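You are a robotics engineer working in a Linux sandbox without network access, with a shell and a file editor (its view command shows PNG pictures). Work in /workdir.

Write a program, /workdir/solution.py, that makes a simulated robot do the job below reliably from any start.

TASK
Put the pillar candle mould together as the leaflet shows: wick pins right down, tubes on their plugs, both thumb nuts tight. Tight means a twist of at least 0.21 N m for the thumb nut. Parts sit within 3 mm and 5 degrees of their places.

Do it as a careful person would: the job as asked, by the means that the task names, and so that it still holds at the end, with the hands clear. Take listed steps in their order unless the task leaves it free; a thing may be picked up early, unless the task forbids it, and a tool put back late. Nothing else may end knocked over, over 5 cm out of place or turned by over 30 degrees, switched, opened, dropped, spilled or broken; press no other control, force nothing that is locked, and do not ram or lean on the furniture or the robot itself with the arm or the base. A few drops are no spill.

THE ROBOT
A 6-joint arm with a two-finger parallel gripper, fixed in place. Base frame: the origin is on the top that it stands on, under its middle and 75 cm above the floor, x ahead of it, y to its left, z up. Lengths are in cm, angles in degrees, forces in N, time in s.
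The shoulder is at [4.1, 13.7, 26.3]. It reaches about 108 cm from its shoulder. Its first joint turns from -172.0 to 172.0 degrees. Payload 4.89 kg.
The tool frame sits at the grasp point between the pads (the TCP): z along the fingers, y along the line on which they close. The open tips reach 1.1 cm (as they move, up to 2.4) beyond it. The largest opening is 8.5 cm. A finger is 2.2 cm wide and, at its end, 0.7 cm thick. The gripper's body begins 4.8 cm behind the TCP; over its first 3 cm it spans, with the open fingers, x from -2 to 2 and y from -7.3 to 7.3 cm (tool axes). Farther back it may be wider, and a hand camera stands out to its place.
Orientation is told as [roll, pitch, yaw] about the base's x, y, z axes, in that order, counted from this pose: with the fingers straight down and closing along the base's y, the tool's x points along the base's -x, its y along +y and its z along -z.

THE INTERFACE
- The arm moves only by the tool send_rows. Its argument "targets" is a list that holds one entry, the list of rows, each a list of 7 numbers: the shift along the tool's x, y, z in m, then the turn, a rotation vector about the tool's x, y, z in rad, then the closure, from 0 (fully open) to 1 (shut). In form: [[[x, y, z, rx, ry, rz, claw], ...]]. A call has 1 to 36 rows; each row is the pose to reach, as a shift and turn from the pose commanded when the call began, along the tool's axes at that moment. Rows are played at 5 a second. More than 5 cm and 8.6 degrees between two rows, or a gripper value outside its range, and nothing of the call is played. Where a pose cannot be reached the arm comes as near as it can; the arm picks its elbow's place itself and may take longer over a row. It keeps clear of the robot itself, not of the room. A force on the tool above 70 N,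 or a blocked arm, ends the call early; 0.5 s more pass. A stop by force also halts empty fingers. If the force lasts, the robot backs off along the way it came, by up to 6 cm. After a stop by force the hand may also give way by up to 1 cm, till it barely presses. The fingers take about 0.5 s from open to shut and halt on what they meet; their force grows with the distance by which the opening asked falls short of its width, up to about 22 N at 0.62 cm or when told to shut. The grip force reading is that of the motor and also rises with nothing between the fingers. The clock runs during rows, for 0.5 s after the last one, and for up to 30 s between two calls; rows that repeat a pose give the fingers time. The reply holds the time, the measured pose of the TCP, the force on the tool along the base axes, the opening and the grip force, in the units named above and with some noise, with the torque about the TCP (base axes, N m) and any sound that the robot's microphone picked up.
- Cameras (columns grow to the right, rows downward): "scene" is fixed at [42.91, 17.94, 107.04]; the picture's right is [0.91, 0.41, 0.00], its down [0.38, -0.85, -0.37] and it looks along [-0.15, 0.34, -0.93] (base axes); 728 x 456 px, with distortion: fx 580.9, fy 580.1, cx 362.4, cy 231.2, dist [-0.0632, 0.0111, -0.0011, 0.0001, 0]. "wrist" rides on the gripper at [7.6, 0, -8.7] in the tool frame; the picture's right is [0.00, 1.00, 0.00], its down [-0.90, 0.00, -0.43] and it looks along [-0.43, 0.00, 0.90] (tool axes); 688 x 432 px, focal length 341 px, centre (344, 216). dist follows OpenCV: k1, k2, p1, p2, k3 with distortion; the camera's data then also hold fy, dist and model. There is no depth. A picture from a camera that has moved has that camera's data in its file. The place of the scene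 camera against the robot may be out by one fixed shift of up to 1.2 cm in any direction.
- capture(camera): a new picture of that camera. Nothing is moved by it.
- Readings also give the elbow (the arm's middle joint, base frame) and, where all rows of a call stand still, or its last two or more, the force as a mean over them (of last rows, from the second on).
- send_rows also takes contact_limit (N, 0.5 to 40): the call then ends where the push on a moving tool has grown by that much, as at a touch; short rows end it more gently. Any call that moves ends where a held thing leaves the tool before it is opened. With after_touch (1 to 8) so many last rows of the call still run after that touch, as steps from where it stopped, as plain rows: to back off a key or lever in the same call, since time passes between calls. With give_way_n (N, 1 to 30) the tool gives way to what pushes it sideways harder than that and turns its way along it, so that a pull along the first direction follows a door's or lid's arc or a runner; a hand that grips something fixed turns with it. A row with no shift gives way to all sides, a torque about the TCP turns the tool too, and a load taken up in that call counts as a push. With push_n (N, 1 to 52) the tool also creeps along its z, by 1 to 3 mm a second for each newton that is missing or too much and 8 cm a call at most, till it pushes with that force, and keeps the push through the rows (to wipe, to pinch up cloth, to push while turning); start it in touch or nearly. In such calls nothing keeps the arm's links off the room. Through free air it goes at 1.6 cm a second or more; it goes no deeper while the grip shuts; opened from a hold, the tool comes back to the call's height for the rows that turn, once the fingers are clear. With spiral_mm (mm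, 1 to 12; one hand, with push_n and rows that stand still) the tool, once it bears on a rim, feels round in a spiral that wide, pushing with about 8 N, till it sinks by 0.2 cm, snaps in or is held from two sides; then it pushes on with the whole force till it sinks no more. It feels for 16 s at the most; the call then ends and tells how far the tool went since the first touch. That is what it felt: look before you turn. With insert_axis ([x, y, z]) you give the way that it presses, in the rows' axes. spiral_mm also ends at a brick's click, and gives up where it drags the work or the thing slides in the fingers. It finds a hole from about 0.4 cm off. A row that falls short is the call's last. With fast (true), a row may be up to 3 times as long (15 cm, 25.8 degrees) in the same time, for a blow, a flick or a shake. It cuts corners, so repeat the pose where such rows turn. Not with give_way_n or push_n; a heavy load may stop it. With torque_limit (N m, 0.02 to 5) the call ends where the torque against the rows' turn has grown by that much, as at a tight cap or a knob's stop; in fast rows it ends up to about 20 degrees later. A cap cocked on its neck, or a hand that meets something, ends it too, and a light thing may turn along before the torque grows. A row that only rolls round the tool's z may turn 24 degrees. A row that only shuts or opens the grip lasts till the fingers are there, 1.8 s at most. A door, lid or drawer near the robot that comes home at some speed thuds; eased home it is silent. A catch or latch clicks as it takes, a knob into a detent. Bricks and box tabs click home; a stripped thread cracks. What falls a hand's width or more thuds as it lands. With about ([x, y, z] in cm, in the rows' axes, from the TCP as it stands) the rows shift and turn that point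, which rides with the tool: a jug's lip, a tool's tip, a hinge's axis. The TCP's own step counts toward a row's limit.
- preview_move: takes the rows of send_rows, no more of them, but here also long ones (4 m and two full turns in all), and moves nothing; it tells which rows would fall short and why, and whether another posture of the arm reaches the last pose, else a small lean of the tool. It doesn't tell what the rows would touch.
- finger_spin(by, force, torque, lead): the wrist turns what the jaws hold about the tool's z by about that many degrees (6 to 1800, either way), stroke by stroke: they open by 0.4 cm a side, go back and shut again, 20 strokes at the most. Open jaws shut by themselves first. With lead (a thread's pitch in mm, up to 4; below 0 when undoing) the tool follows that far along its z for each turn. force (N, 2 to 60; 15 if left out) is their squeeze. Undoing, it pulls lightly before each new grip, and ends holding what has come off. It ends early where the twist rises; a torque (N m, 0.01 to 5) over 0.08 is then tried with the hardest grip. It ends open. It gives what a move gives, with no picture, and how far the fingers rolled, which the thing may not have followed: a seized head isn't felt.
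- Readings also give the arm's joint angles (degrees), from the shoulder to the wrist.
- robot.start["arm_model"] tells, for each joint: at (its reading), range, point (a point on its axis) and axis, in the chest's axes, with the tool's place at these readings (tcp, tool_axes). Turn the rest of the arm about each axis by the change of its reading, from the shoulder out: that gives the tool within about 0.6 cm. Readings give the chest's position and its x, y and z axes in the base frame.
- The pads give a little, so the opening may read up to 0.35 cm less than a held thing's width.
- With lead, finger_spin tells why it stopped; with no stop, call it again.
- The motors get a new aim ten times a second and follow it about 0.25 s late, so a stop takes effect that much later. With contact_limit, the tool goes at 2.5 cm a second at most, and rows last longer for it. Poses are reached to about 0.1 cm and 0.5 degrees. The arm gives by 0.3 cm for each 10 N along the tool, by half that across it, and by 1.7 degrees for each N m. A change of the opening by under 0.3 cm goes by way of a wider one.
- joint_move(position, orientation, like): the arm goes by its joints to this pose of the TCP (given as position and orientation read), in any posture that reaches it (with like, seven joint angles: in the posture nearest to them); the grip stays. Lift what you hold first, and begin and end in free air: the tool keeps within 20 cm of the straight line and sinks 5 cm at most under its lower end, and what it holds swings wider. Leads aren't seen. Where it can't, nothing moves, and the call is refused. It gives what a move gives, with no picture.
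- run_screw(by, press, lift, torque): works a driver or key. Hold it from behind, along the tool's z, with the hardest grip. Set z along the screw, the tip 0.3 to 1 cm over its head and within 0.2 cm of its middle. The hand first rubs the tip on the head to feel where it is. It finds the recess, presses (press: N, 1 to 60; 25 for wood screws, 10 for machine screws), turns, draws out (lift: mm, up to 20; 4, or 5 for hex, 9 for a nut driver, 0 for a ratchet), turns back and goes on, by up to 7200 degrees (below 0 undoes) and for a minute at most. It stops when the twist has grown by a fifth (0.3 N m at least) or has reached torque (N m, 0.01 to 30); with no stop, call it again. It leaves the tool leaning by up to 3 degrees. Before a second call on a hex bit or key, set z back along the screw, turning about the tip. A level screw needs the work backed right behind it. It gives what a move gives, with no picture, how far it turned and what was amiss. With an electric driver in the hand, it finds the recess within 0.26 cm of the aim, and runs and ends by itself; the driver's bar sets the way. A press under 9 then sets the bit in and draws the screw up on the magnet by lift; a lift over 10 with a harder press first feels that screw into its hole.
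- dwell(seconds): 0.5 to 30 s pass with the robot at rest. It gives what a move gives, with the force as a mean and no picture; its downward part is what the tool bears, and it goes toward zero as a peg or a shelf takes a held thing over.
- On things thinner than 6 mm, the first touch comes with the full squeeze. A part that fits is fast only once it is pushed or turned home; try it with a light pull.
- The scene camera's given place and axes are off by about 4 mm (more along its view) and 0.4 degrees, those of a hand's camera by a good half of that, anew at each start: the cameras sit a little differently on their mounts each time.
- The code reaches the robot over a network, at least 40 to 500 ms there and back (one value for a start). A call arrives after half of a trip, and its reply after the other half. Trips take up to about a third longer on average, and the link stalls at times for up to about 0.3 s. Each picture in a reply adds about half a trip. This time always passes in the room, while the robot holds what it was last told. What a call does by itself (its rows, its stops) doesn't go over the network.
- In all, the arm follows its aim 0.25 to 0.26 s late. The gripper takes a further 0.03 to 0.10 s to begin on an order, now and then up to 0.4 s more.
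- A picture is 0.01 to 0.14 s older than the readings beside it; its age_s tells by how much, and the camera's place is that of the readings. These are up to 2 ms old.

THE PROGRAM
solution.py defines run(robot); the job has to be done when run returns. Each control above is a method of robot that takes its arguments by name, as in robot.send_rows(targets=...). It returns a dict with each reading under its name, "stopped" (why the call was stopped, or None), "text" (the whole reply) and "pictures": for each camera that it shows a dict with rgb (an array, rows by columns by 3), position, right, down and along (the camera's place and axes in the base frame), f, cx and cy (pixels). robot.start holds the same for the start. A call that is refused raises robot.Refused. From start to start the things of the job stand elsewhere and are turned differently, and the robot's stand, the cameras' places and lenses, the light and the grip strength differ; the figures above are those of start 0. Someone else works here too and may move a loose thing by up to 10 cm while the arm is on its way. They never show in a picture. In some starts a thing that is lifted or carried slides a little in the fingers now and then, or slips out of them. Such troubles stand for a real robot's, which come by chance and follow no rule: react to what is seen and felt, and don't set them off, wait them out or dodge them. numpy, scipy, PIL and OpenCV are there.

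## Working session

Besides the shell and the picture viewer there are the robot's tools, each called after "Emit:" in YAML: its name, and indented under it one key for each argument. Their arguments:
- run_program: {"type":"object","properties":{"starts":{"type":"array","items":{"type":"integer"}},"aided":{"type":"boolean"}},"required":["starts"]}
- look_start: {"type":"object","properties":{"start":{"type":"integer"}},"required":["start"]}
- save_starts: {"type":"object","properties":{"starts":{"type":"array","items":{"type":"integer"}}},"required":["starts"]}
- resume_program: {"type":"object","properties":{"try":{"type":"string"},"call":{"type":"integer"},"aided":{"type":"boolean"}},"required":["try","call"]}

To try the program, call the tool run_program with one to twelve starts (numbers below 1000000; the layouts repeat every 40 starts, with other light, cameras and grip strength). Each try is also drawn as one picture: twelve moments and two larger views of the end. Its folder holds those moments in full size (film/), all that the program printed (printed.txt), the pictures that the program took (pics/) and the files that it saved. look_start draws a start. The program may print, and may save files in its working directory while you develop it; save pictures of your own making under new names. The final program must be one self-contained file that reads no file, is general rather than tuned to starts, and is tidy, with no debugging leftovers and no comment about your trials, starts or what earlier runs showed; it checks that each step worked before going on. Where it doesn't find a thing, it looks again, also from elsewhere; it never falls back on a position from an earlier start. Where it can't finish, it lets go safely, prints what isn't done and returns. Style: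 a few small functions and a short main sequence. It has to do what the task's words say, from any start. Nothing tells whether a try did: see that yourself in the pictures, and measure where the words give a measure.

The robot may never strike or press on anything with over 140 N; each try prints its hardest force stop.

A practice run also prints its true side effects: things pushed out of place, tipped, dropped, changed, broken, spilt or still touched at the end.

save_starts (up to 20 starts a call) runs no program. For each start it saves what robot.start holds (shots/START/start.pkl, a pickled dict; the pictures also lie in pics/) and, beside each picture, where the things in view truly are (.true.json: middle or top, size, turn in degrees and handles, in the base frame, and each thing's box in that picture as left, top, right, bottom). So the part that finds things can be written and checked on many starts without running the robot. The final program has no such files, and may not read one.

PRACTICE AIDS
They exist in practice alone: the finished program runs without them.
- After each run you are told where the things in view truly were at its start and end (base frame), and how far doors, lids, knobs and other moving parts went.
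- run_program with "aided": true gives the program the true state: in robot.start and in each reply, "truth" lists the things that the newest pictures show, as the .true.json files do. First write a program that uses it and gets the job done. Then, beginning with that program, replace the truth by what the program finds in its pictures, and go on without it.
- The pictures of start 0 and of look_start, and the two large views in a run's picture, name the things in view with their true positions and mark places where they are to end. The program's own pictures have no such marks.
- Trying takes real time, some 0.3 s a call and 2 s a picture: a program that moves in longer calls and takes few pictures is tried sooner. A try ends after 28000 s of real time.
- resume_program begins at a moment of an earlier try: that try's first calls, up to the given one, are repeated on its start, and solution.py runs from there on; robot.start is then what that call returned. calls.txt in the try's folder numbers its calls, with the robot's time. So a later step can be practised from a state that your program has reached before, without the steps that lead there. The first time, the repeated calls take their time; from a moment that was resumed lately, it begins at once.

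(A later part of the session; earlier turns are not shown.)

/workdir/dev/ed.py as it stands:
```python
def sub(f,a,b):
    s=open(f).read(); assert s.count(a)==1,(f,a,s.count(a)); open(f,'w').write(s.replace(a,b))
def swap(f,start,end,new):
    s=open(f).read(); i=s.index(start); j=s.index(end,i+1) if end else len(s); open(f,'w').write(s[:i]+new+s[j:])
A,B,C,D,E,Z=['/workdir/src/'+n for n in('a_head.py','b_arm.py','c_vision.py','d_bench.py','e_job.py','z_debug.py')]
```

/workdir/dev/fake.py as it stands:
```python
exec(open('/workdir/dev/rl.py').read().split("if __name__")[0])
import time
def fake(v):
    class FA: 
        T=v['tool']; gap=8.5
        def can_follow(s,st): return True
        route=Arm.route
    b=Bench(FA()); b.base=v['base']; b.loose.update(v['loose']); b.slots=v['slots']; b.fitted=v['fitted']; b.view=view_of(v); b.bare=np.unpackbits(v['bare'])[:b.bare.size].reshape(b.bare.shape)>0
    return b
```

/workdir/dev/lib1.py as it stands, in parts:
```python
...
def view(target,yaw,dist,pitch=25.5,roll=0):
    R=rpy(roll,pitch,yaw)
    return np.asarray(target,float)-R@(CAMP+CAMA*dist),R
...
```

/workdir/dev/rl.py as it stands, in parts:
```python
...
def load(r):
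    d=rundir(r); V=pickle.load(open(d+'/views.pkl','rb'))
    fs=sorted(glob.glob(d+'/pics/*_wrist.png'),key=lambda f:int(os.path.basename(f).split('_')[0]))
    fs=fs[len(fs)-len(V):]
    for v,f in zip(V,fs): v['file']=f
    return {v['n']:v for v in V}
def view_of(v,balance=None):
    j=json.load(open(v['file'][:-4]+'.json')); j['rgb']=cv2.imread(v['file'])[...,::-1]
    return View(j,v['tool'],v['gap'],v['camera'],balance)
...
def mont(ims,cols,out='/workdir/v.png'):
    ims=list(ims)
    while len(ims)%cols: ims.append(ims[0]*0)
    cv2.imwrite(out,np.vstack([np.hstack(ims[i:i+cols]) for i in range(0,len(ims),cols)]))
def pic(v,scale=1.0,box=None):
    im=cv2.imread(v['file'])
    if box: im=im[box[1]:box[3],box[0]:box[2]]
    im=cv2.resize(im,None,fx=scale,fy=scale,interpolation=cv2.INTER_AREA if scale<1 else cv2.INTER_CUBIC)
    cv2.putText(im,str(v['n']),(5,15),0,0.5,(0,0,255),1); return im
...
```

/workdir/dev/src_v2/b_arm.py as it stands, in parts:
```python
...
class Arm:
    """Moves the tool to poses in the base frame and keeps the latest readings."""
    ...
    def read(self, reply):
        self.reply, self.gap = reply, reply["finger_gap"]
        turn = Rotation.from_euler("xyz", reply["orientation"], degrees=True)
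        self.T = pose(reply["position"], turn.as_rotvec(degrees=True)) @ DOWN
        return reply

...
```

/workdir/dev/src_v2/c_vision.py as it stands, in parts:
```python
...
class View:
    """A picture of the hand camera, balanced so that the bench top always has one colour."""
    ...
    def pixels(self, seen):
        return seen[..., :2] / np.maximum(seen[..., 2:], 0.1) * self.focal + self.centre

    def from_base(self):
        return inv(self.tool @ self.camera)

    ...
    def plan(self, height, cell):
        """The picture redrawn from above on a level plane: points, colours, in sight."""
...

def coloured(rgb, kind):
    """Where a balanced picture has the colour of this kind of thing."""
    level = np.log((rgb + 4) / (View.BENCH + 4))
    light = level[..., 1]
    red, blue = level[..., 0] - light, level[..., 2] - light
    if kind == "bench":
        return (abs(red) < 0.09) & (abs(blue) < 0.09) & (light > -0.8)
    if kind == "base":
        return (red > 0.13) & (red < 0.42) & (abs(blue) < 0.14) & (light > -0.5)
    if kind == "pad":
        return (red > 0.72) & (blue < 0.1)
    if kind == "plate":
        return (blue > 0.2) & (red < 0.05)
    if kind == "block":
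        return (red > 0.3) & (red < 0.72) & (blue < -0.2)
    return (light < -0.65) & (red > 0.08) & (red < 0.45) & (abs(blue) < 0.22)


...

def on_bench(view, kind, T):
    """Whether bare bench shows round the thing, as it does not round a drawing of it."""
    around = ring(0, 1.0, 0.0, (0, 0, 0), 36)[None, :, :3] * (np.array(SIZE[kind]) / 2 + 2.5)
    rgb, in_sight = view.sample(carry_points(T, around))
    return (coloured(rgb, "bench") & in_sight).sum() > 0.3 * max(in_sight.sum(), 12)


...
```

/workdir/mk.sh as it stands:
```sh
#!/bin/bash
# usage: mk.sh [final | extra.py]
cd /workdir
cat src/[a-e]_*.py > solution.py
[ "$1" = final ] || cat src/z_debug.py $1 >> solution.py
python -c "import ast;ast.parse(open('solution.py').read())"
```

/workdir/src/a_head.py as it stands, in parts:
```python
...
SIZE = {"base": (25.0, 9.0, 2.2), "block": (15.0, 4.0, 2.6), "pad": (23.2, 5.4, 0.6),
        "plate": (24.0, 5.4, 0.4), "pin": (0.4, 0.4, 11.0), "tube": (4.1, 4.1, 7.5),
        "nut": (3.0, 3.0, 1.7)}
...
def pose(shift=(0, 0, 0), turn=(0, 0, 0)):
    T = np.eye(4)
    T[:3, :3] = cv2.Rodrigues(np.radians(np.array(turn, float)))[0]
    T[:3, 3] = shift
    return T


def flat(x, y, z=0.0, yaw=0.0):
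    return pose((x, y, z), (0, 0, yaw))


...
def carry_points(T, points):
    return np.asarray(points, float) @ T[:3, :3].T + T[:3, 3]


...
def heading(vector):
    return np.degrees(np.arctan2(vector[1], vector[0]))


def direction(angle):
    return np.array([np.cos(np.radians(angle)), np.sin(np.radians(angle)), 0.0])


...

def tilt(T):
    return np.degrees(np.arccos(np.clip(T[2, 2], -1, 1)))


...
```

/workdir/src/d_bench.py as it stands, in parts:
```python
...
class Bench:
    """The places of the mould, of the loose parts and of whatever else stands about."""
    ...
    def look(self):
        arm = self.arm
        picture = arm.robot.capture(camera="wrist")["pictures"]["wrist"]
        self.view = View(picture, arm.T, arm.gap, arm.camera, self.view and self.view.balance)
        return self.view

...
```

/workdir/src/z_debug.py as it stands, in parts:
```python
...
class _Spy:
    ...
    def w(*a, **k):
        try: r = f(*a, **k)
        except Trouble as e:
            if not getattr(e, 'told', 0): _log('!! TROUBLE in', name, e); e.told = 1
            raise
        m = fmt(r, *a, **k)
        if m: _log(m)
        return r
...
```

```bash
cd /workdir && ./lg 018_start1 21 34 170 | grep -v "TRUE pin\|TRUE nut\|TRUE tube\|TRUE rest\|TRUE plate"
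```

```text
  #21 settle<pick 56.3 [3.24, 36.62, 2.8] [12.1, -0.1, 157.6] F [0.2, -0.8, -0.3] Tq [0.02, 0.03, 0.01] gap 6.59
  #22 shut_on<pick 58.1 [3.23, 36.6, 2.82] [12.1, -0.1, 157.6] F [-1.4, -0.3, -0.5] Tq [0.07, 0.07, -0.02] gap 5.39 mF[0.19, -0.26, 0.46]
    TRUE pad [3.1, 36.4, 1.9] y 157.0 t 0 [1.2, 2.5]
  #23 follow<pick 59.6 [3.22, 36.6, 5.78] [12.2, -0.1, 157.6] F [0.3, -0.1, -1.6] Tq [0.03, -0.01, 0.0] gap 5.39 mF[0.03, -0.34, -1.19]
    TRUE pad [3.1, 36.4, 4.8] y 157.0 t 0 [4.1, 5.5]
   inhand pad [-0.01 -0.08 -1.54][-12.51   0.15  -0.21] d0.08 #24
* picked pad [-0.01 -0.08 -1.54][-12.51   0.15  -0.21] #24
  #25 follow<travel 64.4 [18.76, 51.26, 16.17] [12.7, 0.1, -135.3] F [0.3, 0.6, -1.1] Tq [0.0, 0.01, -0.02] gap 5.39 mF[-0.06, -0.12, -1.05]
    TRUE pad [18.9, 51.0, 15.2] y -135.0 t 1 [14.5, 15.9]
   inhand pad [ 0.01 -0.07 -1.56][-12.15   0.06  -0.2 ] d0.03 #26
  #27 feel 66.6 [18.81, 51.43, 14.35] [12.0, 0.0, -134.8] F [0.2, 0.1, -0.5] Tq [0.02, -0.01, -0.02] gap 5.39
    TRUE pad [18.9, 51.2, 13.4] y -135.0 t 0 [12.7, 14.0]
  #28 creep<lower_on 74.4 [18.82, 51.43, 11.22] [11.9, 0.0, -134.8] F [0.2, -0.4, -1.0] Tq [0.01, 0.02, 0.0] gap 5.39 mF[0.02, -0.01, -1.13]
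    TRUE pad [19.0, 51.2, 10.2] y -135.0 t 0 [9.6, 10.9]
  #29 creep<lower_on 82.3 [18.79, 51.41, 8.04] [12.0, 0.0, -134.8] F [-0.2, 0.3, -1.3] Tq [0.0, 0.01, 0.02] gap 5.39 mF[0.01, 0.07, -0.9]
    TRUE pad [18.9, 51.2, 7.1] y -135.0 t 0 [6.4, 7.7]
  #30 creep<lower_on 90.1 [18.8, 51.41, 5.0] [12.0, 0.0, -134.8] F [0.0, -0.9, -1.3] Tq [-0.04, 0.0, 0.03] gap 5.39 mF[-0.1, 0.01, -0.99]
    TRUE pad [19.0, 51.2, 4.0] y -135.0 t 0 [3.3, 4.7]
  #31 creep<lower_on 94.8 [18.79, 51.42, 4.84] [11.9, 0.0, -134.8] F [0.6, -0.7, 0.3] Tq [0.0, 0.02, 0.02] gap 5.39 mF[0.23, -0.49, 1.27]
    TRUE pad [18.9, 51.2, 3.9] y -135.0 t 0 [3.2, 4.6]
  #32 creep<lower_on 98.8 [18.78, 51.43, 4.84] [11.9, 0.0, -134.8] F [0.5, 0.0, -0.4] Tq [0.02, 0.04, 0.01] gap 5.39 mF[0.25, -0.72, 1.47]
* left 1.10
  #33 feel 100.1 [18.74, 51.48, 5.29] [12.0, 0.0, -134.8] F [-0.2, -0.5, -2.0] Tq [0.01, 0.01, -0.02] gap 5.39
    TRUE pad [18.9, 51.3, 4.3] y -135.0 t 0 [3.6, 5.0]
    TRUE base [18.9, 51.2, 6.2] y 45.0 t 0 [0.0, 12.4]
```

```bash
cd /workdir && ./lg 018_start24 22 31 170 | grep "TRUE pad\|#" ; echo; ./lg 018_start36 243 263 170 | grep "TRUE nut\|TRUE plate\|#\|insp" | grep -v settle; grep "grasp plate\|picked plate" runs/018_start36/log.txt; echo;  grep -B3 -m2 "out of reach" runs/018_start11/log.txt | grep -v TRUE | cut -c1-200; grep -B6 -A2 -m1 "left the tool" runs/018_start11/log.txt | cut -c1-200
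```

```text
  #22 settle<pick 59.7 [20.42, -25.89, 2.72] [-0.2, 0.3, -2.3] F [0.0, 0.0, 0.0] Tq [0.03, 0.0, -0.01] gap 6.59
  #23 shut_on<pick 61.8 [20.42, -25.88, 2.75] [-0.2, 0.3, -2.3] F [0.0, -0.8, 0.7] Tq [0.04, 0.04, -0.01] gap 5.41 mF[-0.02, 0.09, 0.26]
    TRUE pad [22.5, -25.9, 1.9] y -2.0 t 0 [1.2, 2.5]
  #24 follow<pick 63.3 [21.94, -28.41, 5.82] [-0.3, -0.1, -2.7] F [-4.8, 1.3, -0.5] Tq [-0.15, -0.23, -0.25] gap 5.41 mF[-3.44, 1.66, -0.79]
    TRUE pad [24.0, -28.5, 4.9] y -2.0 t 0 [4.2, 5.7]
   inhand pad [ 2.1  -0.02 -1.49][ 0.3  -0.3   0.67] d0.07 #25
* picked pad [ 2.1  -0.02 -1.49][ 0.3  -0.3   0.67] #25
  #26 follow<travel 66.6 [22.45, -32.62, 16.13] [-0.3, 0.5, -29.6] F [-0.6, 0.4, 0.2] Tq [0.01, 0.01, -0.03] gap 0.03 stopped in row 11: the held thing left the tool
    TRUE pad [20.1, -31.2, 2.5] y 1.0 t 149 [0.6, 4.5]
  #27 set_gap<let_go 68.5 [22.45, -32.61, 16.13] [-0.3, 0.5, -29.5] F [0.2, 0.0, 0.5] Tq [-0.01, 0.0, 0.02] gap 6.63 mF[-0.08, 0.03, -0.2]
  #28 follow<let_go 69.8 [22.42, -32.6, 16.95] [-0.3, 0.5, -29.5] F [-0.3, -0.2, 0.3] Tq [0.02, 0.0, 0.03] gap 6.63 mF[0.19, 0.21, -0.04]
  #29 follow<travel<look_at 72.6 [21.67, -32.4, 21.18] [0.2, 15.2, -20.0] F [0.5, -0.1, 0.0] Tq [0.02, -0.01, -0.01] gap 8.51 mF[-0.2, 0.04, -0.06]
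  #31 can_follow<choose_grasp<locate would fall short: row 4, 5, 6, 7, 8, 9 (row 4: the arm would meet the robot's body; short by 4.9 cm and 0.0 degrees; another posture 

  #243 feel 462.1 [27.71, -59.75, 15.4] [0.0, 0.4, 74.9] F [0.6, 0.2, -0.6] Tq [0.02, 0.01, 0.01] gap 2.75
    TRUE nut [27.7, -59.7, 13.5] y 143.0 t 0 [12.7, 14.4]
    TRUE nut [27.8, -59.7, 13.6] y 143.0 t 0 [12.8, 14.5]
    TRUE nut [27.7, -59.8, 13.6] y 143.0 t 0 [12.8, 14.5]
  #246 creep<lower_on 467.2 [27.8, -59.82, 14.26] [0.1, 0.4, 75.0] F [3.0, 4.6, 3.4] Tq [0.04, 0.12, -0.01] gap 2.75 mF[1.7, 2.0, 1.65]
    TRUE nut [27.8, -59.8, 12.4] y 143.0 t 0 [11.5, 13.2]
  #247 creep<lower_on 468.3 [27.8, -59.82, 14.25] [0.1, 0.3, 75.0] F [3.1, 4.6, 5.7] Tq [0.07, 0.1, 0.02] gap 2.75 mF[3.3, 4.28, 4.8]
  #248 set_gap<let_go 470.3 [27.81, -59.82, 14.25] [0.1, 0.4, 74.9] F [0.7, -0.3, 0.0] Tq [0.03, 0.0, 0.01] gap 4.18 mF[0.2, 0.08, -0.08]
  #249 follow<let_go 471.5 [27.62, -59.93, 16.84] [0.1, 0.4, 74.9] F [-0.2, 0.0, -0.4] Tq [-0.06, 0.0, 0.0] gap 4.18 mF[-0.07, 0.05, 0.38]
  #250 follow<travel<look_at 475.0 [27.85, -54.75, 19.45] [0.1, 15.1, 40.1] F [0.1, -1.2, -0.4] Tq [0.02, -0.01, 0.01] gap 8.52 mF[-0.39, -0.04, 0.2]
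   insp base [-0.07  0.03 -0.  ][-0.   -0.    0.06] m0.38
   insp nut [ 0.04 -0.    0.04][ 0.  0. -0.] m0.37
  #252 follow<travel<look_at 478.6 [27.77, -54.6, 19.38] [-0.2, 14.7, -0.5] F [-0.4, 0.4, -0.3] Tq [0.02, -0.02, 0.0] gap 8.52 mF[-0.09, 0.2, -0.13]
   insp base [ 0.07  0.   -0.  ][ 0.   -0.   -0.08] m0.49
   insp nut [-0.05 -0.03  0.  ][ 0. -0. -0.] m0.40
* BAD nut #253
  #255 follow<pick 481.9 [27.76, -59.81, 16.64] [0.0, 0.2, 0.0] F [0.2, 0.5, 0.4] Tq [0.01, -0.02, 0.02] gap 4.2 mF[-0.13, -0.03, -0.55]
  #256 feel<pick 483.8 [27.78, -59.89, 14.44] [0.0, 0.2, 0.0] F [-0.5, 0.5, -0.1] Tq [0.0, 0.02, 0.02] gap 4.2
  #258 shut_on<pick 486.7 [27.81, -59.81, 14.22] [0.3, 0.2, -0.5] F [-0.7, 4.4, 1.6] Tq [0.04, -0.02, 0.04] gap 2.97 mF[-0.33, 2.57, 0.36]
  #259 follow<pick 488.1 [27.78, -59.78, 17.69] [0.2, 0.2, -0.5] F [-0.4, -0.7, 0.2] Tq [-0.04, -0.01, -0.01] gap 2.97 mF[-0.15, -0.31, -0.14]
    TRUE plate [27.8, -50.6, 11.2] y -90.0 t 2 [10.2, 12.3]
    TRUE nut [27.7, -40.3, 12.4] y 18.0 t 0 [11.5, 13.2]
    TRUE nut [27.8, -59.8, 16.0] y 146.0 t 2 [15.1, 16.9]
   inhand nut [ 0.   -0.01 -2.63][ 0.   -0.19  0.  ] d0.04 #260
* picked nut [ 0.   -0.01 -2.63][ 0.   -0.19  0.  ] #260
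   inhand nut [-0.01 -0.02 -2.62][-0.   -0.19 -0.  ] d0.02 #261
  #262 feel 490.6 [27.79, -59.89, 14.98] [-0.2, -0.3, 0.0] F [1.2, -0.3, -0.8] Tq [0.01, 0.02, -0.03] gap 2.9 stopped in row 7: TOUCH
    TRUE nut [27.8, -59.9, 13.2] y 147.0 t 2 [12.3, 14.1]
  #263 creep<lower_on 492.9 [27.8, -59.92, 14.97] [-0.2, -0.3, 0.0] F [-0.3, 0.9, 4.9] Tq [-0.03, 0.02, -0.01] gap 2.9 mF[-0.23, 0.94, 3.86]
   grasp plate (21.03 -13.46 1.01 y98.1 t12.5) in part (-7.76 -0.00 1.88 y180.0 t21.0) room 4.0 clear 2.00
   grasp plate (21.00 -13.43 0.98 y97.8 t13.2) in part (-7.76 0.00 1.89 y180.0 t21.0) room 3.9 clear 1.82
* picked plate [-6.5  -0.04 -4.64][ -0.79 -21.34  -0.18] #194

  #283 follow<travel<look_at 646.6 [43.5, -70.02, 23.08] [0.0, 14.8, 179.9] F [-0.2, 0.0, -0.9] Tq [-0.01, 0.0, -0.03] gap 8.52 mF[0.32, -0.17, -0.07]
  #284 look<look_at<find taken
   saw block(25.14 -73.58 -0.00 y3.1 t0.0) nut(35.29 -44.36 -0.00 y0.0 t0.0)
  #285 follow<travel<look_at 651.2 [14.32, -40.32, 22.86] [0.1, 14.8, 179.9] F [0.4, -0.7, -1.0] Tq [0.04, -0.02, -0.01] gap 8.52 out of reach, approached as far as the arm can: row 15 (row 15: the ar
--
  #298 follow<travel<look_at 681.5 [43.74, -69.53, 22.91] [0.0, 14.9, 179.9] F [-0.2, 0.4, -0.4] Tq [0.0, -0.02, 0.02] gap 8.52 mF[0.26, -0.36, 0.12]
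  #299 look<look_at<find taken
   saw block(25.13 -73.58 -0.00 y3.0 t0.0) nut(35.28 -44.36 0.00 y-0.0 t0.0)
  #300 follow<travel<look_at 686.0 [13.8, -40.71, 23.04] [0.1, 15.0, 179.9] F [0.3, -1.1, -0.3] Tq [0.02, 0.0, 0.07] gap 8.52 out of reach, approached as far as the arm can: row 15 (row 15: the arm wo
    TRUE tube [11.9, -68.0, 3.8] y -48.0 t 0 [0.0, 7.5]
  #265 follow<pick<fit_part 607.6 [11.93, -68.03, 8.88] [0.0, 0.1, -149.7] F [-0.4, -0.2, -0.8] Tq [0.0, 0.0, 0.0] gap 4.04 mF[0.17, 0.31, -0.44]
    TRUE tube [11.8, -68.1, 6.7] y -48.0 t 0 [3.0, 10.5]
  #266 look<see_in_hand<pick taken
   inhand tube [ 0.03 -0.09 -5.82][ 0.   -0.05  0.  ] d0.12 #266
* picked tube [ 0.03 -0.09 -5.82][ 0.   -0.05  0.  ] #266
  #267 follow<travel<insert 610.5 [14.92, -63.66, 22.98] [0.2, -0.2, -138.2] F [-0.3, -0.2, 0.8] Tq [-0.03, -0.03, -0.01] gap 0.0 heard: thud stopped in row 9: the held thing left the tool; the comman
    TRUE tube [11.8, -61.9, 2.1] y 3.0 t 90 [-0.8, 5.0]
  #268 set_gap<let_go<fit_part 612.4 [14.86, -63.7, 22.88] [0.1, -0.2, -138.3] F [-0.3, -0.1, 0.8] Tq [0.01, -0.03, 0.01] gap 5.32 mF[0.04, 0.03, -0.1]
```

```bash
cd /workdir && grep "#285 " runs/018_start11/log.txt | cut -c130-600; ./lg 018_start36 250 261 100 | grep "TRUE tube\|TRUE base"; python - <<'E'
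exec(open('dev/rl.py').read().split("if __name__")[0])
A=load('018_start24');B=load('018_start36')
print(list(A))
mont([pic(A[25],.8),pic(A[30],.8),pic(B[253],.8),pic(B[260],.8)],2)
E
```

```text
 out of reach, approached as far as the arm can: row 15 (row 15: the arm would meet the robot's body; short by 2.7 cm and 0.0 degrees)
    TRUE tube [27.8, -55.7, 6.8] y 100.0 t 10 [2.7, 11.0]
    TRUE tube [27.6, -44.2, 6.6] y -53.0 t 0 [2.8, 10.3]
    TRUE tube [27.6, -50.5, 6.6] y -86.0 t 0 [2.8, 10.3]
    TRUE base [27.8, -50.5, 6.2] y -90.0 t 0 [0.0, 12.4]
[2, 4, 6, 8, 10, 12, 14, 17, 25, 30, 35, 42, 44, 60, 65, 70, 75, 80, 85, 92, 99, 107]
```

View /workdir/v.png

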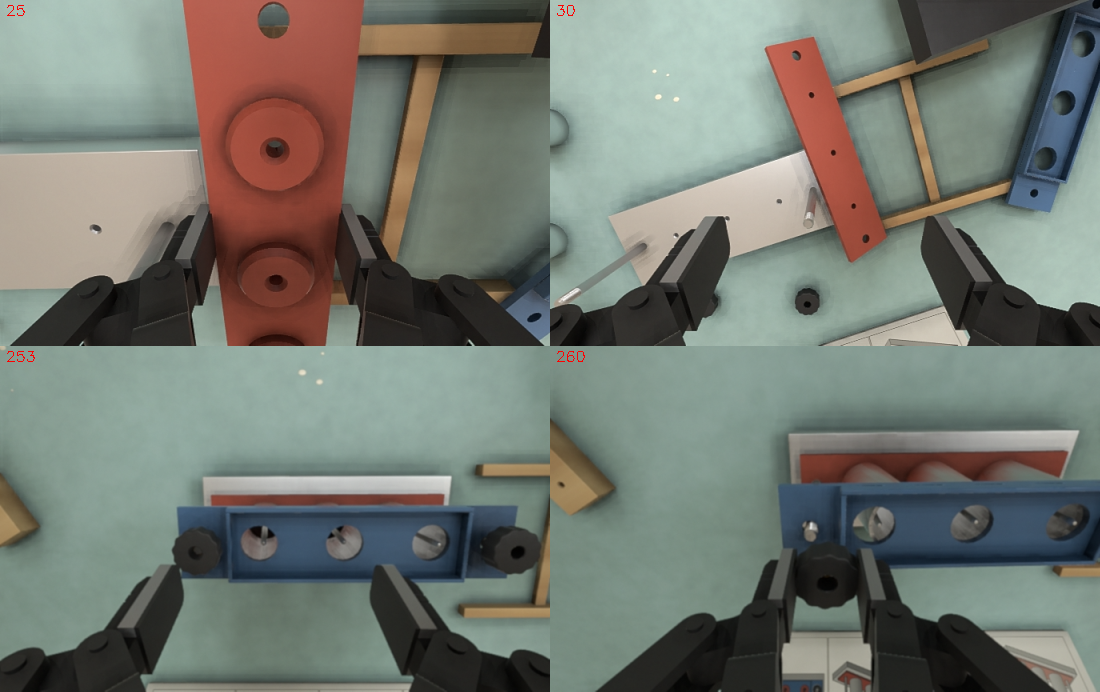

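```bash
cd /workdir && cat > dev/state.py <<'E'
# state.py RUN CALL 'code' -> dev/x_state.py : resume with the bench state of the last view at or before CALL
import sys,pickle,base64,zlib
V=[v for v in pickle.load(open(f'/workdir/runs/{sys.argv[1]}/views.pkl','rb')) if v['n']<=int(sys.argv[2])][-1]
S={k:V[k] for k in('camera','base','loose','slots','fitted','bare')}
open('/workdir/dev/x_state.py','w').write(f'''
def _dev(robot):
    import base64,zlib
    S = pickle.loads(zlib.decompress(base64.b64decode({base64.b64encode(zlib.compress(pickle.dumps(S)))!r})))
    bench = Bench(Arm(robot)); arm = bench.arm
    arm.camera, bench.base, bench.slots, bench.fitted = S['camera'], S['base'], S['slots'], S['fitted']
    bench.loose.update(S['loose']); bench.bare = np.unpackbits(S['bare'])[:bench.bare.size].reshape(bench.bare.shape) > 0
    bench.look()
'''+''.join('    '+l+'\n' for l in sys.argv[3].split('\n')))
E
python dev/state.py 018_start36 253 'bench.fitted.append(("nut",10.25))
tighten_nuts(bench)' && ./mk.sh dev/x_state.py
```

```text
(no output)
```

Emit:
resume_program:
  try: "018_start36"
  call: 253
  aided: true

```text
start 36: the program ran to its end; ended at 618 s after 16 calls; force stops 0; side effects: none; picture: runs/019_start36/film.png
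truly, at the start (base frame, cm): red sealing pad middle [40.3, -39.6, 1.4], turned 110.0 degrees; blue pouring plate middle [20.9, -13.4, 1.6], turned -82.0 degrees; wick pin middle [18.9, -89.1, 6.1], turned -60.0 degrees; mould tube middle [-1.9, -64.4, 3.8], turned -17.0 degrees; wick pin middle [23.2, -86.6, 6.1], turned -60.0 degrees; mould tube middle [20.5, -71.1, 3.8], turned -88.0 degrees; wick pin middle [27.5, -84.1, 6.1], turned -60.0 degrees; mould tube middle [40.3, -74.1, 3.8], turned -118.0 degrees; thumb nut middle [38.5, -62.0, 0.9], turned 18.0 degrees; thumb nut middle [33.4, -68.0, 0.9], turned 147.0 degrees
truly, at the end (base frame, cm): red sealing pad middle [27.8, -49.5, 2.9], turned 90.0 degrees; blue pouring plate middle [27.9, -49.6, 11.0], turned -90.0 degrees; wick pin middle [27.8, -43.3, 6.1], turned -150.0 degrees; mould tube middle [27.8, -55.7, 6.6], turned 103.0 degrees; wick pin middle [27.7, -49.7, 6.1], turned -60.0 degrees; mould tube middle [27.9, -43.3, 6.6], turned -54.0 degrees; wick pin middle [27.8, -55.5, 6.1], turned -30.0 degrees; mould tube middle [27.9, -49.5, 6.6], turned -89.0 degrees; thumb nut middle [27.9, -39.3, 11.7], turned -109.0 degrees; thumb nut middle [27.8, -59.7, 12.4], turned 142.0 degrees; mould base middle [27.8, -49.5, 6.2], turned -90.0 degrees; plate rest middle [30.8, -24.4, 0.6], turned -90.0 degrees; leaflet middle [58.2, -49.6, 13.3], turned -90.0 degrees
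   ~~~~~~~~~~~~~~~~~~~~^^^^^
  File "solution.py", line 1081, in _dev
    tighten_nuts(bench)
    ~~~~~~~~~~~~^^^^^^^
  File "solution.py", line 980, in tighten_nuts
    bench.inspect("nut", x, NUT_TRAVEL - NUT_SLACK)
    ~~~~~~~~~~~~~^^^^^^^^^^^^^^^^^^^^^^^^^^^^^^^^^^
  File "solution.py", line 1042, in w
    m = fmt(r, *a, **k)
TypeError: <lambda>() takes 4 positional arguments but 5 were given
```

```bash
cd /workdir; grep "# *[0-9]* spin\|TRUE nut\|TRUE plate\|insp nut" runs/019*/log.txt | sed 's/spin<turn_nut<tighten_nuts//; s/gap.*fingers/ /; s/stopped: the twist at the wrist/ /' | cut -c1-190
```

```text
    TRUE plate [27.9, -49.7, 11.0] y -90.0 t 0 [10.3, 11.6]
    TRUE nut [27.8, -39.4, 12.4] y 18.0 t 0 [11.5, 13.2]
    TRUE nut [27.8, -59.8, 12.4] y 143.0 t 0 [11.5, 13.2]
  #6  536.2 [27.77, -39.35, 14.82] [0.4, -0.6, 179.0] F [0.1, 0.2, 0.3] Tq [0.0, 0.02, 0.0]   rolled: 900.0 strokes: 6
    TRUE plate [27.9, -49.6, 11.0] y -90.0 t 0 [10.3, 11.6]
    TRUE nut [27.8, -39.4, 12.1] y -158.0 t 0 [11.2, 12.9]
  #9  594.4 [27.84, -39.29, 14.46] [0.8, -0.4, 178.4] F [-0.6, -0.1, -0.3] Tq [-0.04, 0.02, 0.0]   rolled: 900.0 strokes: 6
    TRUE nut [27.9, -39.3, 11.8] y 21.0 t 0 [10.9, 12.6]
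    TRUE nut [27.8, -59.7, 12.4] y 142.0 t 0 [11.5, 13.2]
  #12  611.0 [27.91, -39.32, 14.34] [0.1, 0.1, 168.1] F [0.5, -0.5, -0.5] Tq [-0.01, 0.02, -0.01]   rolled: 130.0 strokes: 2
    TRUE nut [27.9, -39.3, 11.7] y -109.0 t 0 [10.9, 12.6]
   insp nut [0.06 0.01 0.04][-0. -0. -0.] m0.58
```

```bash
cd /workdir && sed -i "s/lambda r, b, k, x: f\"\* {'ok'/lambda r, b, k, *x: f\"* {'ok'/" src/z_debug.py && python dev/state.py 018_start36 253 'bench.fitted.append(("nut",10.25))
try: tighten_nuts(bench)
except Trouble as e: _log("!!", e)
for x in STUDS:
    arm.claw = claw_for(4.2); pl = over_nut(bench, x, 0.75) ; pl = flat(*pl[:3,3], -90) @ DOWN
    arm.travel(up(pl, 2), CRUISE); arm.feel(pl); arm.settle(pl); arm.shut_on(3.0)
    for i in range(8):
        r = arm.send([arm.T @ pose(turn=(0, 0, 2))] * 3); _log("* probe", r["orientation"][2], r["ft_torque"][2], r["finger_gap"])
        if abs(r["ft_torque"][2]) > 0.42: break
    let_go(arm, "nut")' && ./mk.sh dev/x_state.py
```

```text
(no output)
```

Emit:
resume_program:
  try: "018_start36"
  call: 253
  aided: true

```text
start 36: the program ran to its end; ended at 931 s after 84 calls; force stops 0; side effects: none; picture: runs/020_start36/film.png
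truly, at the start (base frame, cm): red sealing pad middle [40.3, -39.6, 1.4], turned 110.0 degrees; blue pouring plate middle [20.9, -13.4, 1.6], turned -82.0 degrees; wick pin middle [18.9, -89.1, 6.1], turned -60.0 degrees; mould tube middle [-1.9, -64.4, 3.8], turned -17.0 degrees; wick pin middle [23.2, -86.6, 6.1], turned -60.0 degrees; mould tube middle [20.5, -71.1, 3.8], turned -88.0 degrees; wick pin middle [27.5, -84.1, 6.1], turned -60.0 degrees; mould tube middle [40.3, -74.1, 3.8], turned -118.0 degrees; thumb nut middle [38.5, -62.0, 0.9], turned 18.0 degrees; thumb nut middle [33.4, -68.0, 0.9], turned 147.0 degrees
truly, at the end (base frame, cm): red sealing pad middle [27.9, -49.5, 2.9], turned 90.0 degrees; blue pouring plate middle [28.0, -49.6, 10.9], turned -90.0 degrees; mould tube middle [27.9, -55.7, 6.5], turned 103.0 degrees; wick pin middle [27.9, -49.8, 6.1], turned -60.0 degrees; wick pin middle [27.8, -55.5, 6.1], turned -30.0 degrees; thumb nut middle [27.8, -59.8, 11.6], turned 78.0 degrees; mould base middle [27.9, -49.6, 6.2], turned -90.0 degrees; pin block middle [23.3, -86.6, 1.3], turned -60.0 degrees; leaflet middle [58.2, -49.6, 13.3], turned -90.0 degrees; plate rest middle [30.8, -24.4, 0.6], turned -90.0 degrees; ivory pillar candle middle [61.8, -79.6, 3.4], turned -90.0 degrees; ivory pillar candle middle [59.8, -86.1, 3.4], turned -90.0 degrees
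```

```bash
cd /workdir; grep "# *[0-9]* spin\|TRUE nut\|TRUE plate\|insp nut\|probe" runs/020*/log.txt | sed 's/spin<turn_nut<tighten_nuts//; s/gap.*fingers/ /; s/stopped: the twist at the wrist/ /' | cut -c1-190 | tail -n +12
```

```text
   insp nut [-0.18  0.03  0.12][-0. -0. -0.] m0.60
  #21  681.5 [27.67, -59.71, 14.9] [-0.8, 0.0, 139.2] F [-0.1, 0.1, -0.6] Tq [-0.01, 0.02, -0.01]   rolled: 900.0 strokes: 6
    TRUE plate [27.8, -49.6, 11.0] y -90.0 t 0 [10.3, 11.6]
    TRUE nut [27.7, -59.7, 12.1] y -37.0 t 0 [11.2, 12.9]
  #24  741.8 [27.63, -59.8, 14.49] [-0.6, -0.2, 139.3] F [0.3, -0.3, 0.6] Tq [0.03, 0.0, 0.02]   rolled: 900.0 strokes: 6
    TRUE nut [27.8, -39.3, 11.7] y -109.0 t 0 [10.9, 12.6]
    TRUE nut [27.6, -59.7, 11.8] y 142.0 t 0 [10.9, 12.6]
  #26  757.8 [27.77, -59.71, 14.5] [0.1, -0.2, 129.1] F [-0.7, 0.3, 0.5] Tq [-0.01, -0.01, 0.02]   rolled: 130.0 strokes: 2
    TRUE plate [28.0, -49.7, 11.0] y -90.0 t 0 [10.3, 11.6]
    TRUE nut [27.9, -39.4, 11.7] y -108.0 t 0 [10.9, 12.6]
    TRUE nut [27.9, -59.8, 11.7] y 17.0 t 0 [10.9, 12.6]
   insp nut [-0.07  0.    0.09][-0. -0. -0.] m0.43
   insp nut [-0.1  -0.04  0.04][ 0. -0. -0.] m0.52
  #36  803.8 [27.9, -59.79, 14.35] [-0.5, 0.2, -78.3] F [-0.9, -0.6, -0.5] Tq [0.0, 0.01, -0.01]   rolled: 298.0 strokes: 4   rose to the torque asked for
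    TRUE plate [27.9, -49.7, 11.0] y -90.0 t 0 [10.3, 11.7]
    TRUE nut [27.9, -59.8, 11.6] y 79.0 t 0 [10.8, 12.5]
   insp nut [-0.1  -0.03  0.03][ 0. -0. -0.] m0.48
  #45  848.1 [27.86, -39.38, 14.36] [-0.2, -0.1, -67.7] F [-0.2, -0.3, 0.2] Tq [-0.01, -0.03, 0.03]   rolled: 232.0 strokes: 5   rose to the torque asked for
    TRUE plate [27.9, -49.7, 10.9] y -90.0 t 0 [10.3, 11.6]
    TRUE nut [27.8, -39.4, 11.6] y -1.0 t 0 [10.8, 12.5]
   insp nut [ 0.05 -0.05  0.09][ 0.  0. -0.] m0.48
  #56  873.3 [27.87, -59.79, 14.42] [0.0, -0.1, -39.5] F [-0.4, -0.7, -0.2] Tq [-0.03, -0.01, 0.0]   rolled: 0.0 strokes: 2   rose to the torque asked for
    TRUE nut [27.9, -39.4, 11.6] y -1.0 t 0 [10.8, 12.5]
    TRUE nut [27.8, -59.8, 11.6] y 79.0 t 0 [10.8, 12.5]
   insp nut [-0.11 -0.05  0.03][ 0. -0. -0.] m0.53
  #64  898.0 [27.87, -39.35, 14.46] [-0.2, -0.4, -91.9] F [-0.5, 0.1, 0.3] Tq [0.01, 0.03, -0.01]   rolled: 43.0 strokes: 2   rose to the torque asked for
    TRUE nut [27.9, -39.4, 11.6] y -22.0 t 0 [10.8, 12.5]
   insp nut [ 0.02 -0.    0.09][-0.  0. -0.] m0.50
    TRUE plate [28.0, -49.6, 10.9] y -90.0 t 0 [10.3, 11.6]
* probe -91.1 0.46 2.78
    TRUE nut [27.8, -59.8, 11.6] y 78.0 t 0 [10.8, 12.5]
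* probe -91.2 0.48 2.97
```

```bash
cd /workdir && python - <<'E'
exec(open('dev/ed.py').read())
sub(A,'"plate": (24.0, 5.4, 0.4)','"plate": (24.0, 5.4, 0.5)')
sub(C,'def on_bench(','''def lying(view, kind):
    """Poses of the tubes or pins that lie on their side: steel-grey bars with bench round them."""
    _, width, length = SIZE[kind]
    cell = min(0.25, width / 3)
    points, rgb, in_sight = view.plan(width / 2, cell)
    light, red, blue = hues(rgb)
    grey = np.clip(red / 0.15, -0.5, 1)
    steel = np.where(in_sight & (red < 0.42) & (blue > -0.14) & (light > -1.1), grey, 0)
    across, along = cell * np.mgrid[(slice(-int(7 / cell), int(7 / cell) + 1),) * 2]
    yaws, scores = np.arange(0, 180, 2.0), []
    for yaw in yaws:
        x, y = (along * way[0] + across * way[1] for way in (direction(yaw), direction(yaw + 90)))

        def mean(level, shift, aside, long, wide):
            box = np.clip((long / 2 - abs(x - shift)) / cell + 0.5, 0, 1) \\
                * np.clip((wide / 2 - abs(y - aside)) / cell + 0.5, 0, 1)
            return cv2.filter2D(level, -1, box / box.sum())
        sides = [mean(grey, 0, side * (width / 2 + 0.45), length, 0.5) for side in (-1, 1)]
        scores.append(mean(steel, 0, 0, length, width) - np.maximum(*sides))
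    score, best = np.max(scores, axis=0), np.argmax(scores, axis=0)
    peaks = (score == ndimage.maximum_filter(score, int(6 / cell))) & (score > 0.2)
    return [(s, flat(*point, yaw) @ pose((length / 2, 0, 0), (0, -90, 0)))
            for s, point, yaw in zip(score[peaks], points[peaks], yaws[best[peaks]])]


def on_bench(''')
sub(C,'''def coloured(rgb, kind):
    """Where a balanced picture has the colour of this kind of thing."""
    level = np.log((rgb + 4) / (View.BENCH + 4))
    light = level[..., 1]
    red, blue = level[..., 0] - light, level[..., 2] - light
''','''def hues(rgb):
    """How much lighter, redder and bluer than the bench top a balanced picture is."""
    red, green, blue = np.moveaxis(np.log((rgb + 4) / (View.BENCH + 4)), -1, 0)
    return green, red - green, blue - green


def coloured(rgb, kind):
    """Where a balanced picture has the colour of this kind of thing."""
    light, red, blue = hues(rgb)
''')
sub(A,'def tilt(T):','''def middle_of(kind, T):
    return carry_points(T, (0, 0, SIZE[kind][2] / 2))


def tilt(T):''')
E
cat > dev/t4.py <<'E'
exec(open('/workdir/dev/fake.py').read())
for r,k,ns in (('017_start22','pin',[82,85,92,102]),('017_start20','tube',[154,157,160,181,183,185,187,189,191]),('017_start0','tube',[157,166,169,171,173,175,177,179,181]),('018_start11','tube',None)):
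    V=load(r)
    for n in ns or [n for n in V if 270<n<285]:
        v=V[n]; t0=time.time(); f=lying(view_of(v),k); tr=[t for t in v['truth'] if t['name']==k and t['tilt']>20]
        print(r[4:],n,f'{time.time()-t0:.1f}s',[t['yaw'] for t in tr],*[f"{s:.2f}{(middle_of(k,T)-(tr[0]['centre'] if tr else 0))[:2]}y{heading(T[:,2]):.0f}" for s,T in sorted(f,key=lambda a:-a[0])[:4]])
E
python dev/t4.py
```

```text
start22 82 3.9s [-132.0] 0.82[ 0.07 -0.06]y-42 0.26[-5.93 28.87]y-88 0.24[11.54 17.8 ]y-86
start22 85 3.5s [-132.0] 0.82[ 0.04 -0.03]y-42
start22 92 1.1s [-132.0] 0.82[ 0.09 -0.07]y-42 0.26[-10.31 -19.41]y-172
start22 102 3.8s [-132.0]
start20 154 1.5s [67.0] 0.93[ 0.44 -0.17]y-22 0.38[13.94 18.83]y-174 0.29[-24.81  25.33]y-18
start20 157 0.4s [67.0] 0.91[-0.4   0.55]y-22 0.32[15.6  8.8]y-120
start20 160 0.4s [67.0] 0.86[-1.43  0.23]y-24 0.72[28.07 18.73]y-120 0.59[29.82 11.98]y-144 0.50[ 8.32 20.73]y-60
start20 181 0.4s [67.0] 0.91[32.34 13.56]y-142 0.84[-1.16  0.31]y-22 0.41[ 8.09 21.06]y-64
start20 183 1.5s [67.0] 0.21[-19.5   44.44]y-178
start20 185 1.5s [67.0] 0.85[-0.4   0.52]y-22 0.20[10.85 12.52]y-96
start20 187 1.5s [67.0] 0.39[12.73 18.19]y-164 0.24[ 9.23 27.19]y-124
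start20 189 1.5s [67.0]
start20 191 1.5s [67.0] 1.03[ 5.36 23.48]y-46 0.86[32.36 13.98]y-134 0.85[38.36 10.23]y-146 0.78[-1.14  0.48]y-16
start0 157 1.4s [135.0] 0.28[-26.98 -25.95]y-156 0.23[-5.98 -4.95]y-116
start0 166 1.5s [135.0] 0.84[0.22 0.28]y-136 0.25[-27.03   7.78]y-34
start0 169 0.4s [135.0] 0.70[-11.36  30.07]y-74 0.45[2.39 1.82]y-134
start0 171 1.4s [135.0] 0.22[-42.7  -23.81]y-86 0.21[ -5.2  -59.31]y-90 0.21[-27.45 -24.56]y-172
start0 173 1.5s [135.0] 0.88[-0.26  0.  ]y-136 0.45[-11.26  30.25]y-66 0.40[-18.51  10.75]y-50 0.35[-13.76  25.  ]y-28
start0 175 1.5s [135.0] 0.45[-18.14   7.45]y-116 0.43[-1.64 -2.05]y-124 0.26[-31.39  -6.8 ]y-152 0.24[-38.39 -14.05]y-166
start0 177 1.5s [135.0] 0.75[-0.82 -0.05]y-134 0.20[ -1.32 -13.05]y-6
start0 179 1.5s [135.0] 0.93[-7.59 38.74]y-110 0.75[-17.34  27.99]y-96 0.46[-20.34   3.24]y-134 0.29[-26.34  -2.51]y-140
start0 181 1.5s [135.0]
start11 271 1.4s [3.0] 0.85[-0.33 -0.03]y-88
start11 274 0.4s [3.0] 0.85[-0.49  0.2 ]y-88 0.60[-25.99   2.2 ]y-90
start11 276 1.4s [3.0] 0.64[31.38 33.66]y-106 0.47[31.13 25.16]y-100 0.22[ 7.38 31.91]y-70 0.20[32.38 43.41]y-46
start11 278 1.5s [3.0] 0.86[-0.51  0.74]y-88
start11 280 1.5s [3.0] 1.05[29.96  7.85]y-92 0.30[6.46 2.85]y-124 0.23[ 7.46 31.6 ]y-62
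start11 282 1.4s [3.0] 0.84[-0.36  0.36]y-92
start11 284 1.5s [3.0] 0.90[ 46.23 -26.96]y-70 0.67[ 45.23 -12.96]y-30 0.23[31.23  4.79]y-134 0.20[23.48 16.79]y-16
```

```bash
cd /workdir && python - <<'E'
exec(open('/workdir/dev/fake.py').read())
ims=[]
for r,n,off in (('017_start20',157,(0,0)),('017_start20',160,(0,0)),('017_start20',191,(0,0)),('017_start0',177,(0,0)),('018_start11',274,(0,0)),('017_start20',181,(32.3,13.6)),('017_start20',191,(5.4,23.5)),('017_start0',179,(-7.6,38.7)),('018_start11',280,(30,7.9))):
    v=load(r)[n]; w=view_of(v); t=[t for t in v['truth'] if t['name']=='tube' and t['tilt']>20][0]
    c=w.pixels(carry_points(w.from_base(),np.add(t['centre'],(*off,0))))
    l,re_,b=hues(w.rgb)
    a=cv2.getRectSubPix(np.clip(w.rgb,0,255).astype('uint8')[...,::-1].copy(),(140,140),tuple(c))
    g=cv2.getRectSubPix(np.clip(np.stack([b*400+128,l*0+128,re_*400+128],-1),0,255).astype('uint8'),(140,140),tuple(c))
    ims.append(np.vstack([a,g])); x,y=c.astype(int); print(np.array([z[y-4:y+4,x-4:x+4].mean() for z in(l,re_,b)]))
mont(ims,9)
E
```

```text
[0.18 0.16 0.04]
[0.62 0.14 0.08]
[0.49 0.15 0.07]
[0.24 0.16 0.03]
[-0.06  0.18 -0.03]
[ 0.11  0.18 -0.09]
[0.31 0.16 0.01]
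[ 0.19  0.21 -0.1 ]
[ 0.08  0.17 -0.01]
```

View /workdir/v.png

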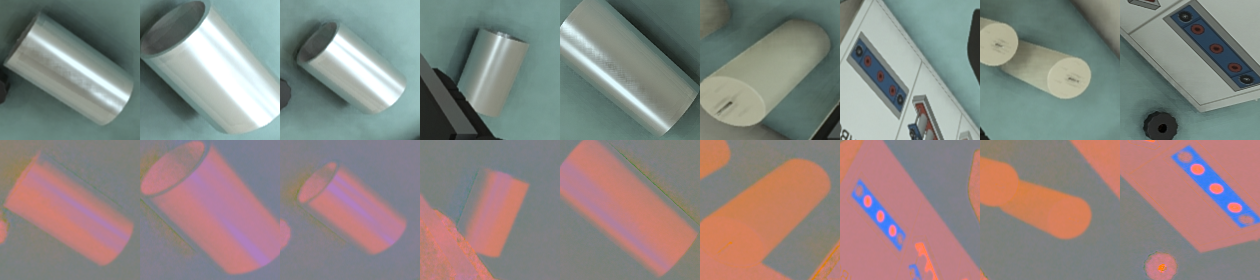

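```bash
cd /workdir && python - <<'E'
exec(open('dev/ed.py').read())
swap(C,'def lying(','def on_bench(','''def steel_map(view, base, height, cell):
    """A plan of the small steel-grey patches beside the mould (0..1), and its middle."""
    points, rgb, in_sight = view.plan(height, cell)
    light, red, blue = hues(cv2.blur(rgb, (3, 3)))
    eye = (view.tool @ view.camera)[:3, 3]
    for z in (0.0, SIZE["base"][2]):
        in_sight &= ~over_base(base, eye + (points - eye) * (eye[2] - z) / (eye[2] - height), 0.15)
    other = ~in_sight | (red > 0.33) | (blue < -0.075) | (light < -1.0)
    labels, _ = ndimage.label(ndimage.binary_opening((red > 0.08) & ~other, iterations=3))
    other |= (labels > 0) & (np.bincount(labels.ravel())[labels] * cell ** 2 > 70)
    level = np.clip(hues(rgb)[1] / 0.14, 0, 1) * ~ndimage.binary_dilation(other, iterations=2)
    return level, points.mean((0, 1))


def lying(view, kind, base, cell=0.13):
    """Poses at which a tube or pin may lie on its side, each with how well it shows there (0..1)."""
    _, width, length = SIZE[kind]
    steel, middle = steel_map(view, base, 0.7 * width, cell)
    centre, aside = (np.array(steel.shape[::-1]) - 1) / 2, round((width / 2 + 0.35) / cell)
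    for yaw in range(0, 180, 2):
        level = cv2.warpAffine(steel, cv2.getRotationMatrix2D(centre, yaw, 1), steel.shape[::-1])
        bar, strip = (cv2.blur(level, (round(length / cell), n)) for n in (round(width / cell), 3))
        score = bar - np.maximum(np.roll(strip, aside, 0), np.roll(strip, -aside, 0))
        _, match, _, spot = cv2.minMaxLoc(score)
        x, y = (spot - centre) * cell
        yield flat(*middle[:2], width / 2, yaw) @ pose((x + length / 2, y, 0), (0, -90, 0)), match


''')
sub(A,'def tilt(T):','''def over_base(base, points, margin=0.0):
    return (abs(carry_points(inv(base), points)[..., :2]) < np.divide(SIZE["base"][:2], 2) + margin).all(-1)


def tilt(T):''')
E
cat > dev/t4.py <<'E'
exec(open('/workdir/dev/fake.py').read())
def top(v,k):
    f=[]
    for T,m in sorted(lying(view_of(v),k,v['base']),key=lambda a:-a[1]):
        if m>0.35 and all(norm(middle_of(k,T)-middle_of(k,U))>4 for U,_ in f): f.append((T,m))
    return f
for r,k,ns in (('017_start22','pin',[82,85,92,102]),('017_start20','tube',[154,157,160,181,183,185,187,189,191]),('017_start0','tube',[157,166,169,171,173,175,177,179,181]),('018_start11','tube',None)):
    V=load(r)
    for n in ns or [n for n in V if 270<n<285]:
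        v=V[n]; t0=time.time(); f=top(v,k); tr=[t for t in v['truth'] if t['name']==k and t['tilt']>20]
        print(n,*[f"{s:.2f}{(middle_of(k,T)-(tr[0]['centre'] if tr else 0))[:2].round(1)}y{(heading(T[:,2])-tr[0]['yaw'])%180-90:.0f}" for T,s in f[:4]],end=' | ')
    print(time.time()-t0)
for r in ('017_start5','017_start7','017_start21','018_start34','018_start36'):
    V=load(r)
    for k in('pin','tube'): print(r,k,[(n,round(f[0][1],2)) for n,v in list(V.items())[1:45] if v['by']!='see_in_hand' and (f:=top(v,k))])
E
python dev/t4.py
```

```text
82 0.78[ 0. -0.]y-0 | 85 0.77[-0.1  0.1]y-0 | 92 0.84[-0.1  0. ]y-0 0.61[-11.1 -18.9]y42 | 102 | 0.24245238304138184
154 0.87[ 0.3 -0.1]y1 0.43[-26.9  25.4]y37 0.37[-2.4 29.3]y-27 | 157 0.87[-0.2 -0. ]y-1 0.78[18.9 11.5]y47 0.57[ 5.3 20.6]y-73 | 160 0.82[-0.8  0.2]y-1 0.45[35.  22.1]y81 0.39[11.7  8.9]y27 | 181 0.79[-0.6  0.1]y-1 | 183 | 185 0.83[-0.2  0. ]y1 0.66[ 32.7 -19. ]y65 | 187 | 189 | 191 0.74[-0.6  0.2]y-1 | 0.20903468132019043
157 0.43[-19.6   1.8]y-19 | 166 0.80[ 0.  -0.1]y-1 | 169 0.45[0.2 0.3]y-1 0.44[-16.2  10.8]y83 | 171 0.37[-43.5 -19.1]y-51 | 173 0.85[0.  0.1]y-1 | 175 0.50[-21.3   1.4]y19 0.42[-2.  -1.8]y-9 | 177 0.66[-0.1 -0.1]y3 | 179 | 181 0.44[ -0.2 -60.8]y-87 0.43[ -9.7 -67.5]y-27 0.42[  9.7 -47.7]y3 | 0.2763650417327881
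271 0.83[0. 0.]y-1 | 274 0.85[-0.   0.2]y-3 | 276 | 278 0.84[0.1 0.4]y-1 0.37[ 20.2 -41.8]y67 0.35[ 26.7 -41.9]y-75 | 280 | 282 0.80[-0.2  0.3]y-3 | 284 0.38[ 22.7 -39.9]y87 | 0.22821736335754395
017_start5 pin [(14, 0.36)]
017_start5 tube [(4, 0.35), (8, 0.77), (10, 0.38), (12, 0.73), (14, 0.64), (17, 0.51), (41, 0.63), (44, 0.64), (60, 0.45), (63, 0.56), (83, 0.53), (103, 0.39), (125, 0.39), (128, 0.53), (147, 0.46), (193, 0.61)]
017_start7 pin [(14, 0.41), (81, 0.54)]
017_start7 tube [(4, 0.48), (8, 0.76), (10, 0.49), (12, 0.72), (14, 0.68), (39, 0.57), (42, 0.65), (59, 0.51), (62, 0.65), (78, 0.58), (81, 0.63), (97, 0.52), (117, 0.52), (123, 0.36), (141, 0.53), (144, 0.39), (147, 0.41), (164, 0.51), (170, 0.7), (172, 0.7)]
017_start21 pin [(4, 0.57), (10, 0.38), (14, 0.47), (161, 0.43)]
017_start21 tube [(12, 0.73), (14, 0.41), (17, 0.84), (39, 0.5), (61, 0.63), (81, 0.56), (101, 0.7), (124, 0.68), (127, 0.64), (148, 0.66), (150, 0.84), (152, 0.48), (161, 0.53), (192, 0.69)]
018_start34 pin [(14, 0.35)]
018_start34 tube [(4, 0.47), (10, 0.38), (12, 0.75), (14, 0.62), (105, 0.53), (202, 0.48)]
018_start36 pin [(4, 0.82), (6, 0.66)]
018_start36 tube [(4, 0.41), (8, 0.78), (10, 0.4), (12, 0.71), (14, 0.63), (17, 0.55), (43, 0.61), (46, 0.41), (62, 0.5), (81, 0.55), (84, 0.42), (101, 0.5), (107, 0.58), (128, 0.51), (131, 0.64), (154, 0.53), (178, 0.52), (203, 0.63)]
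```

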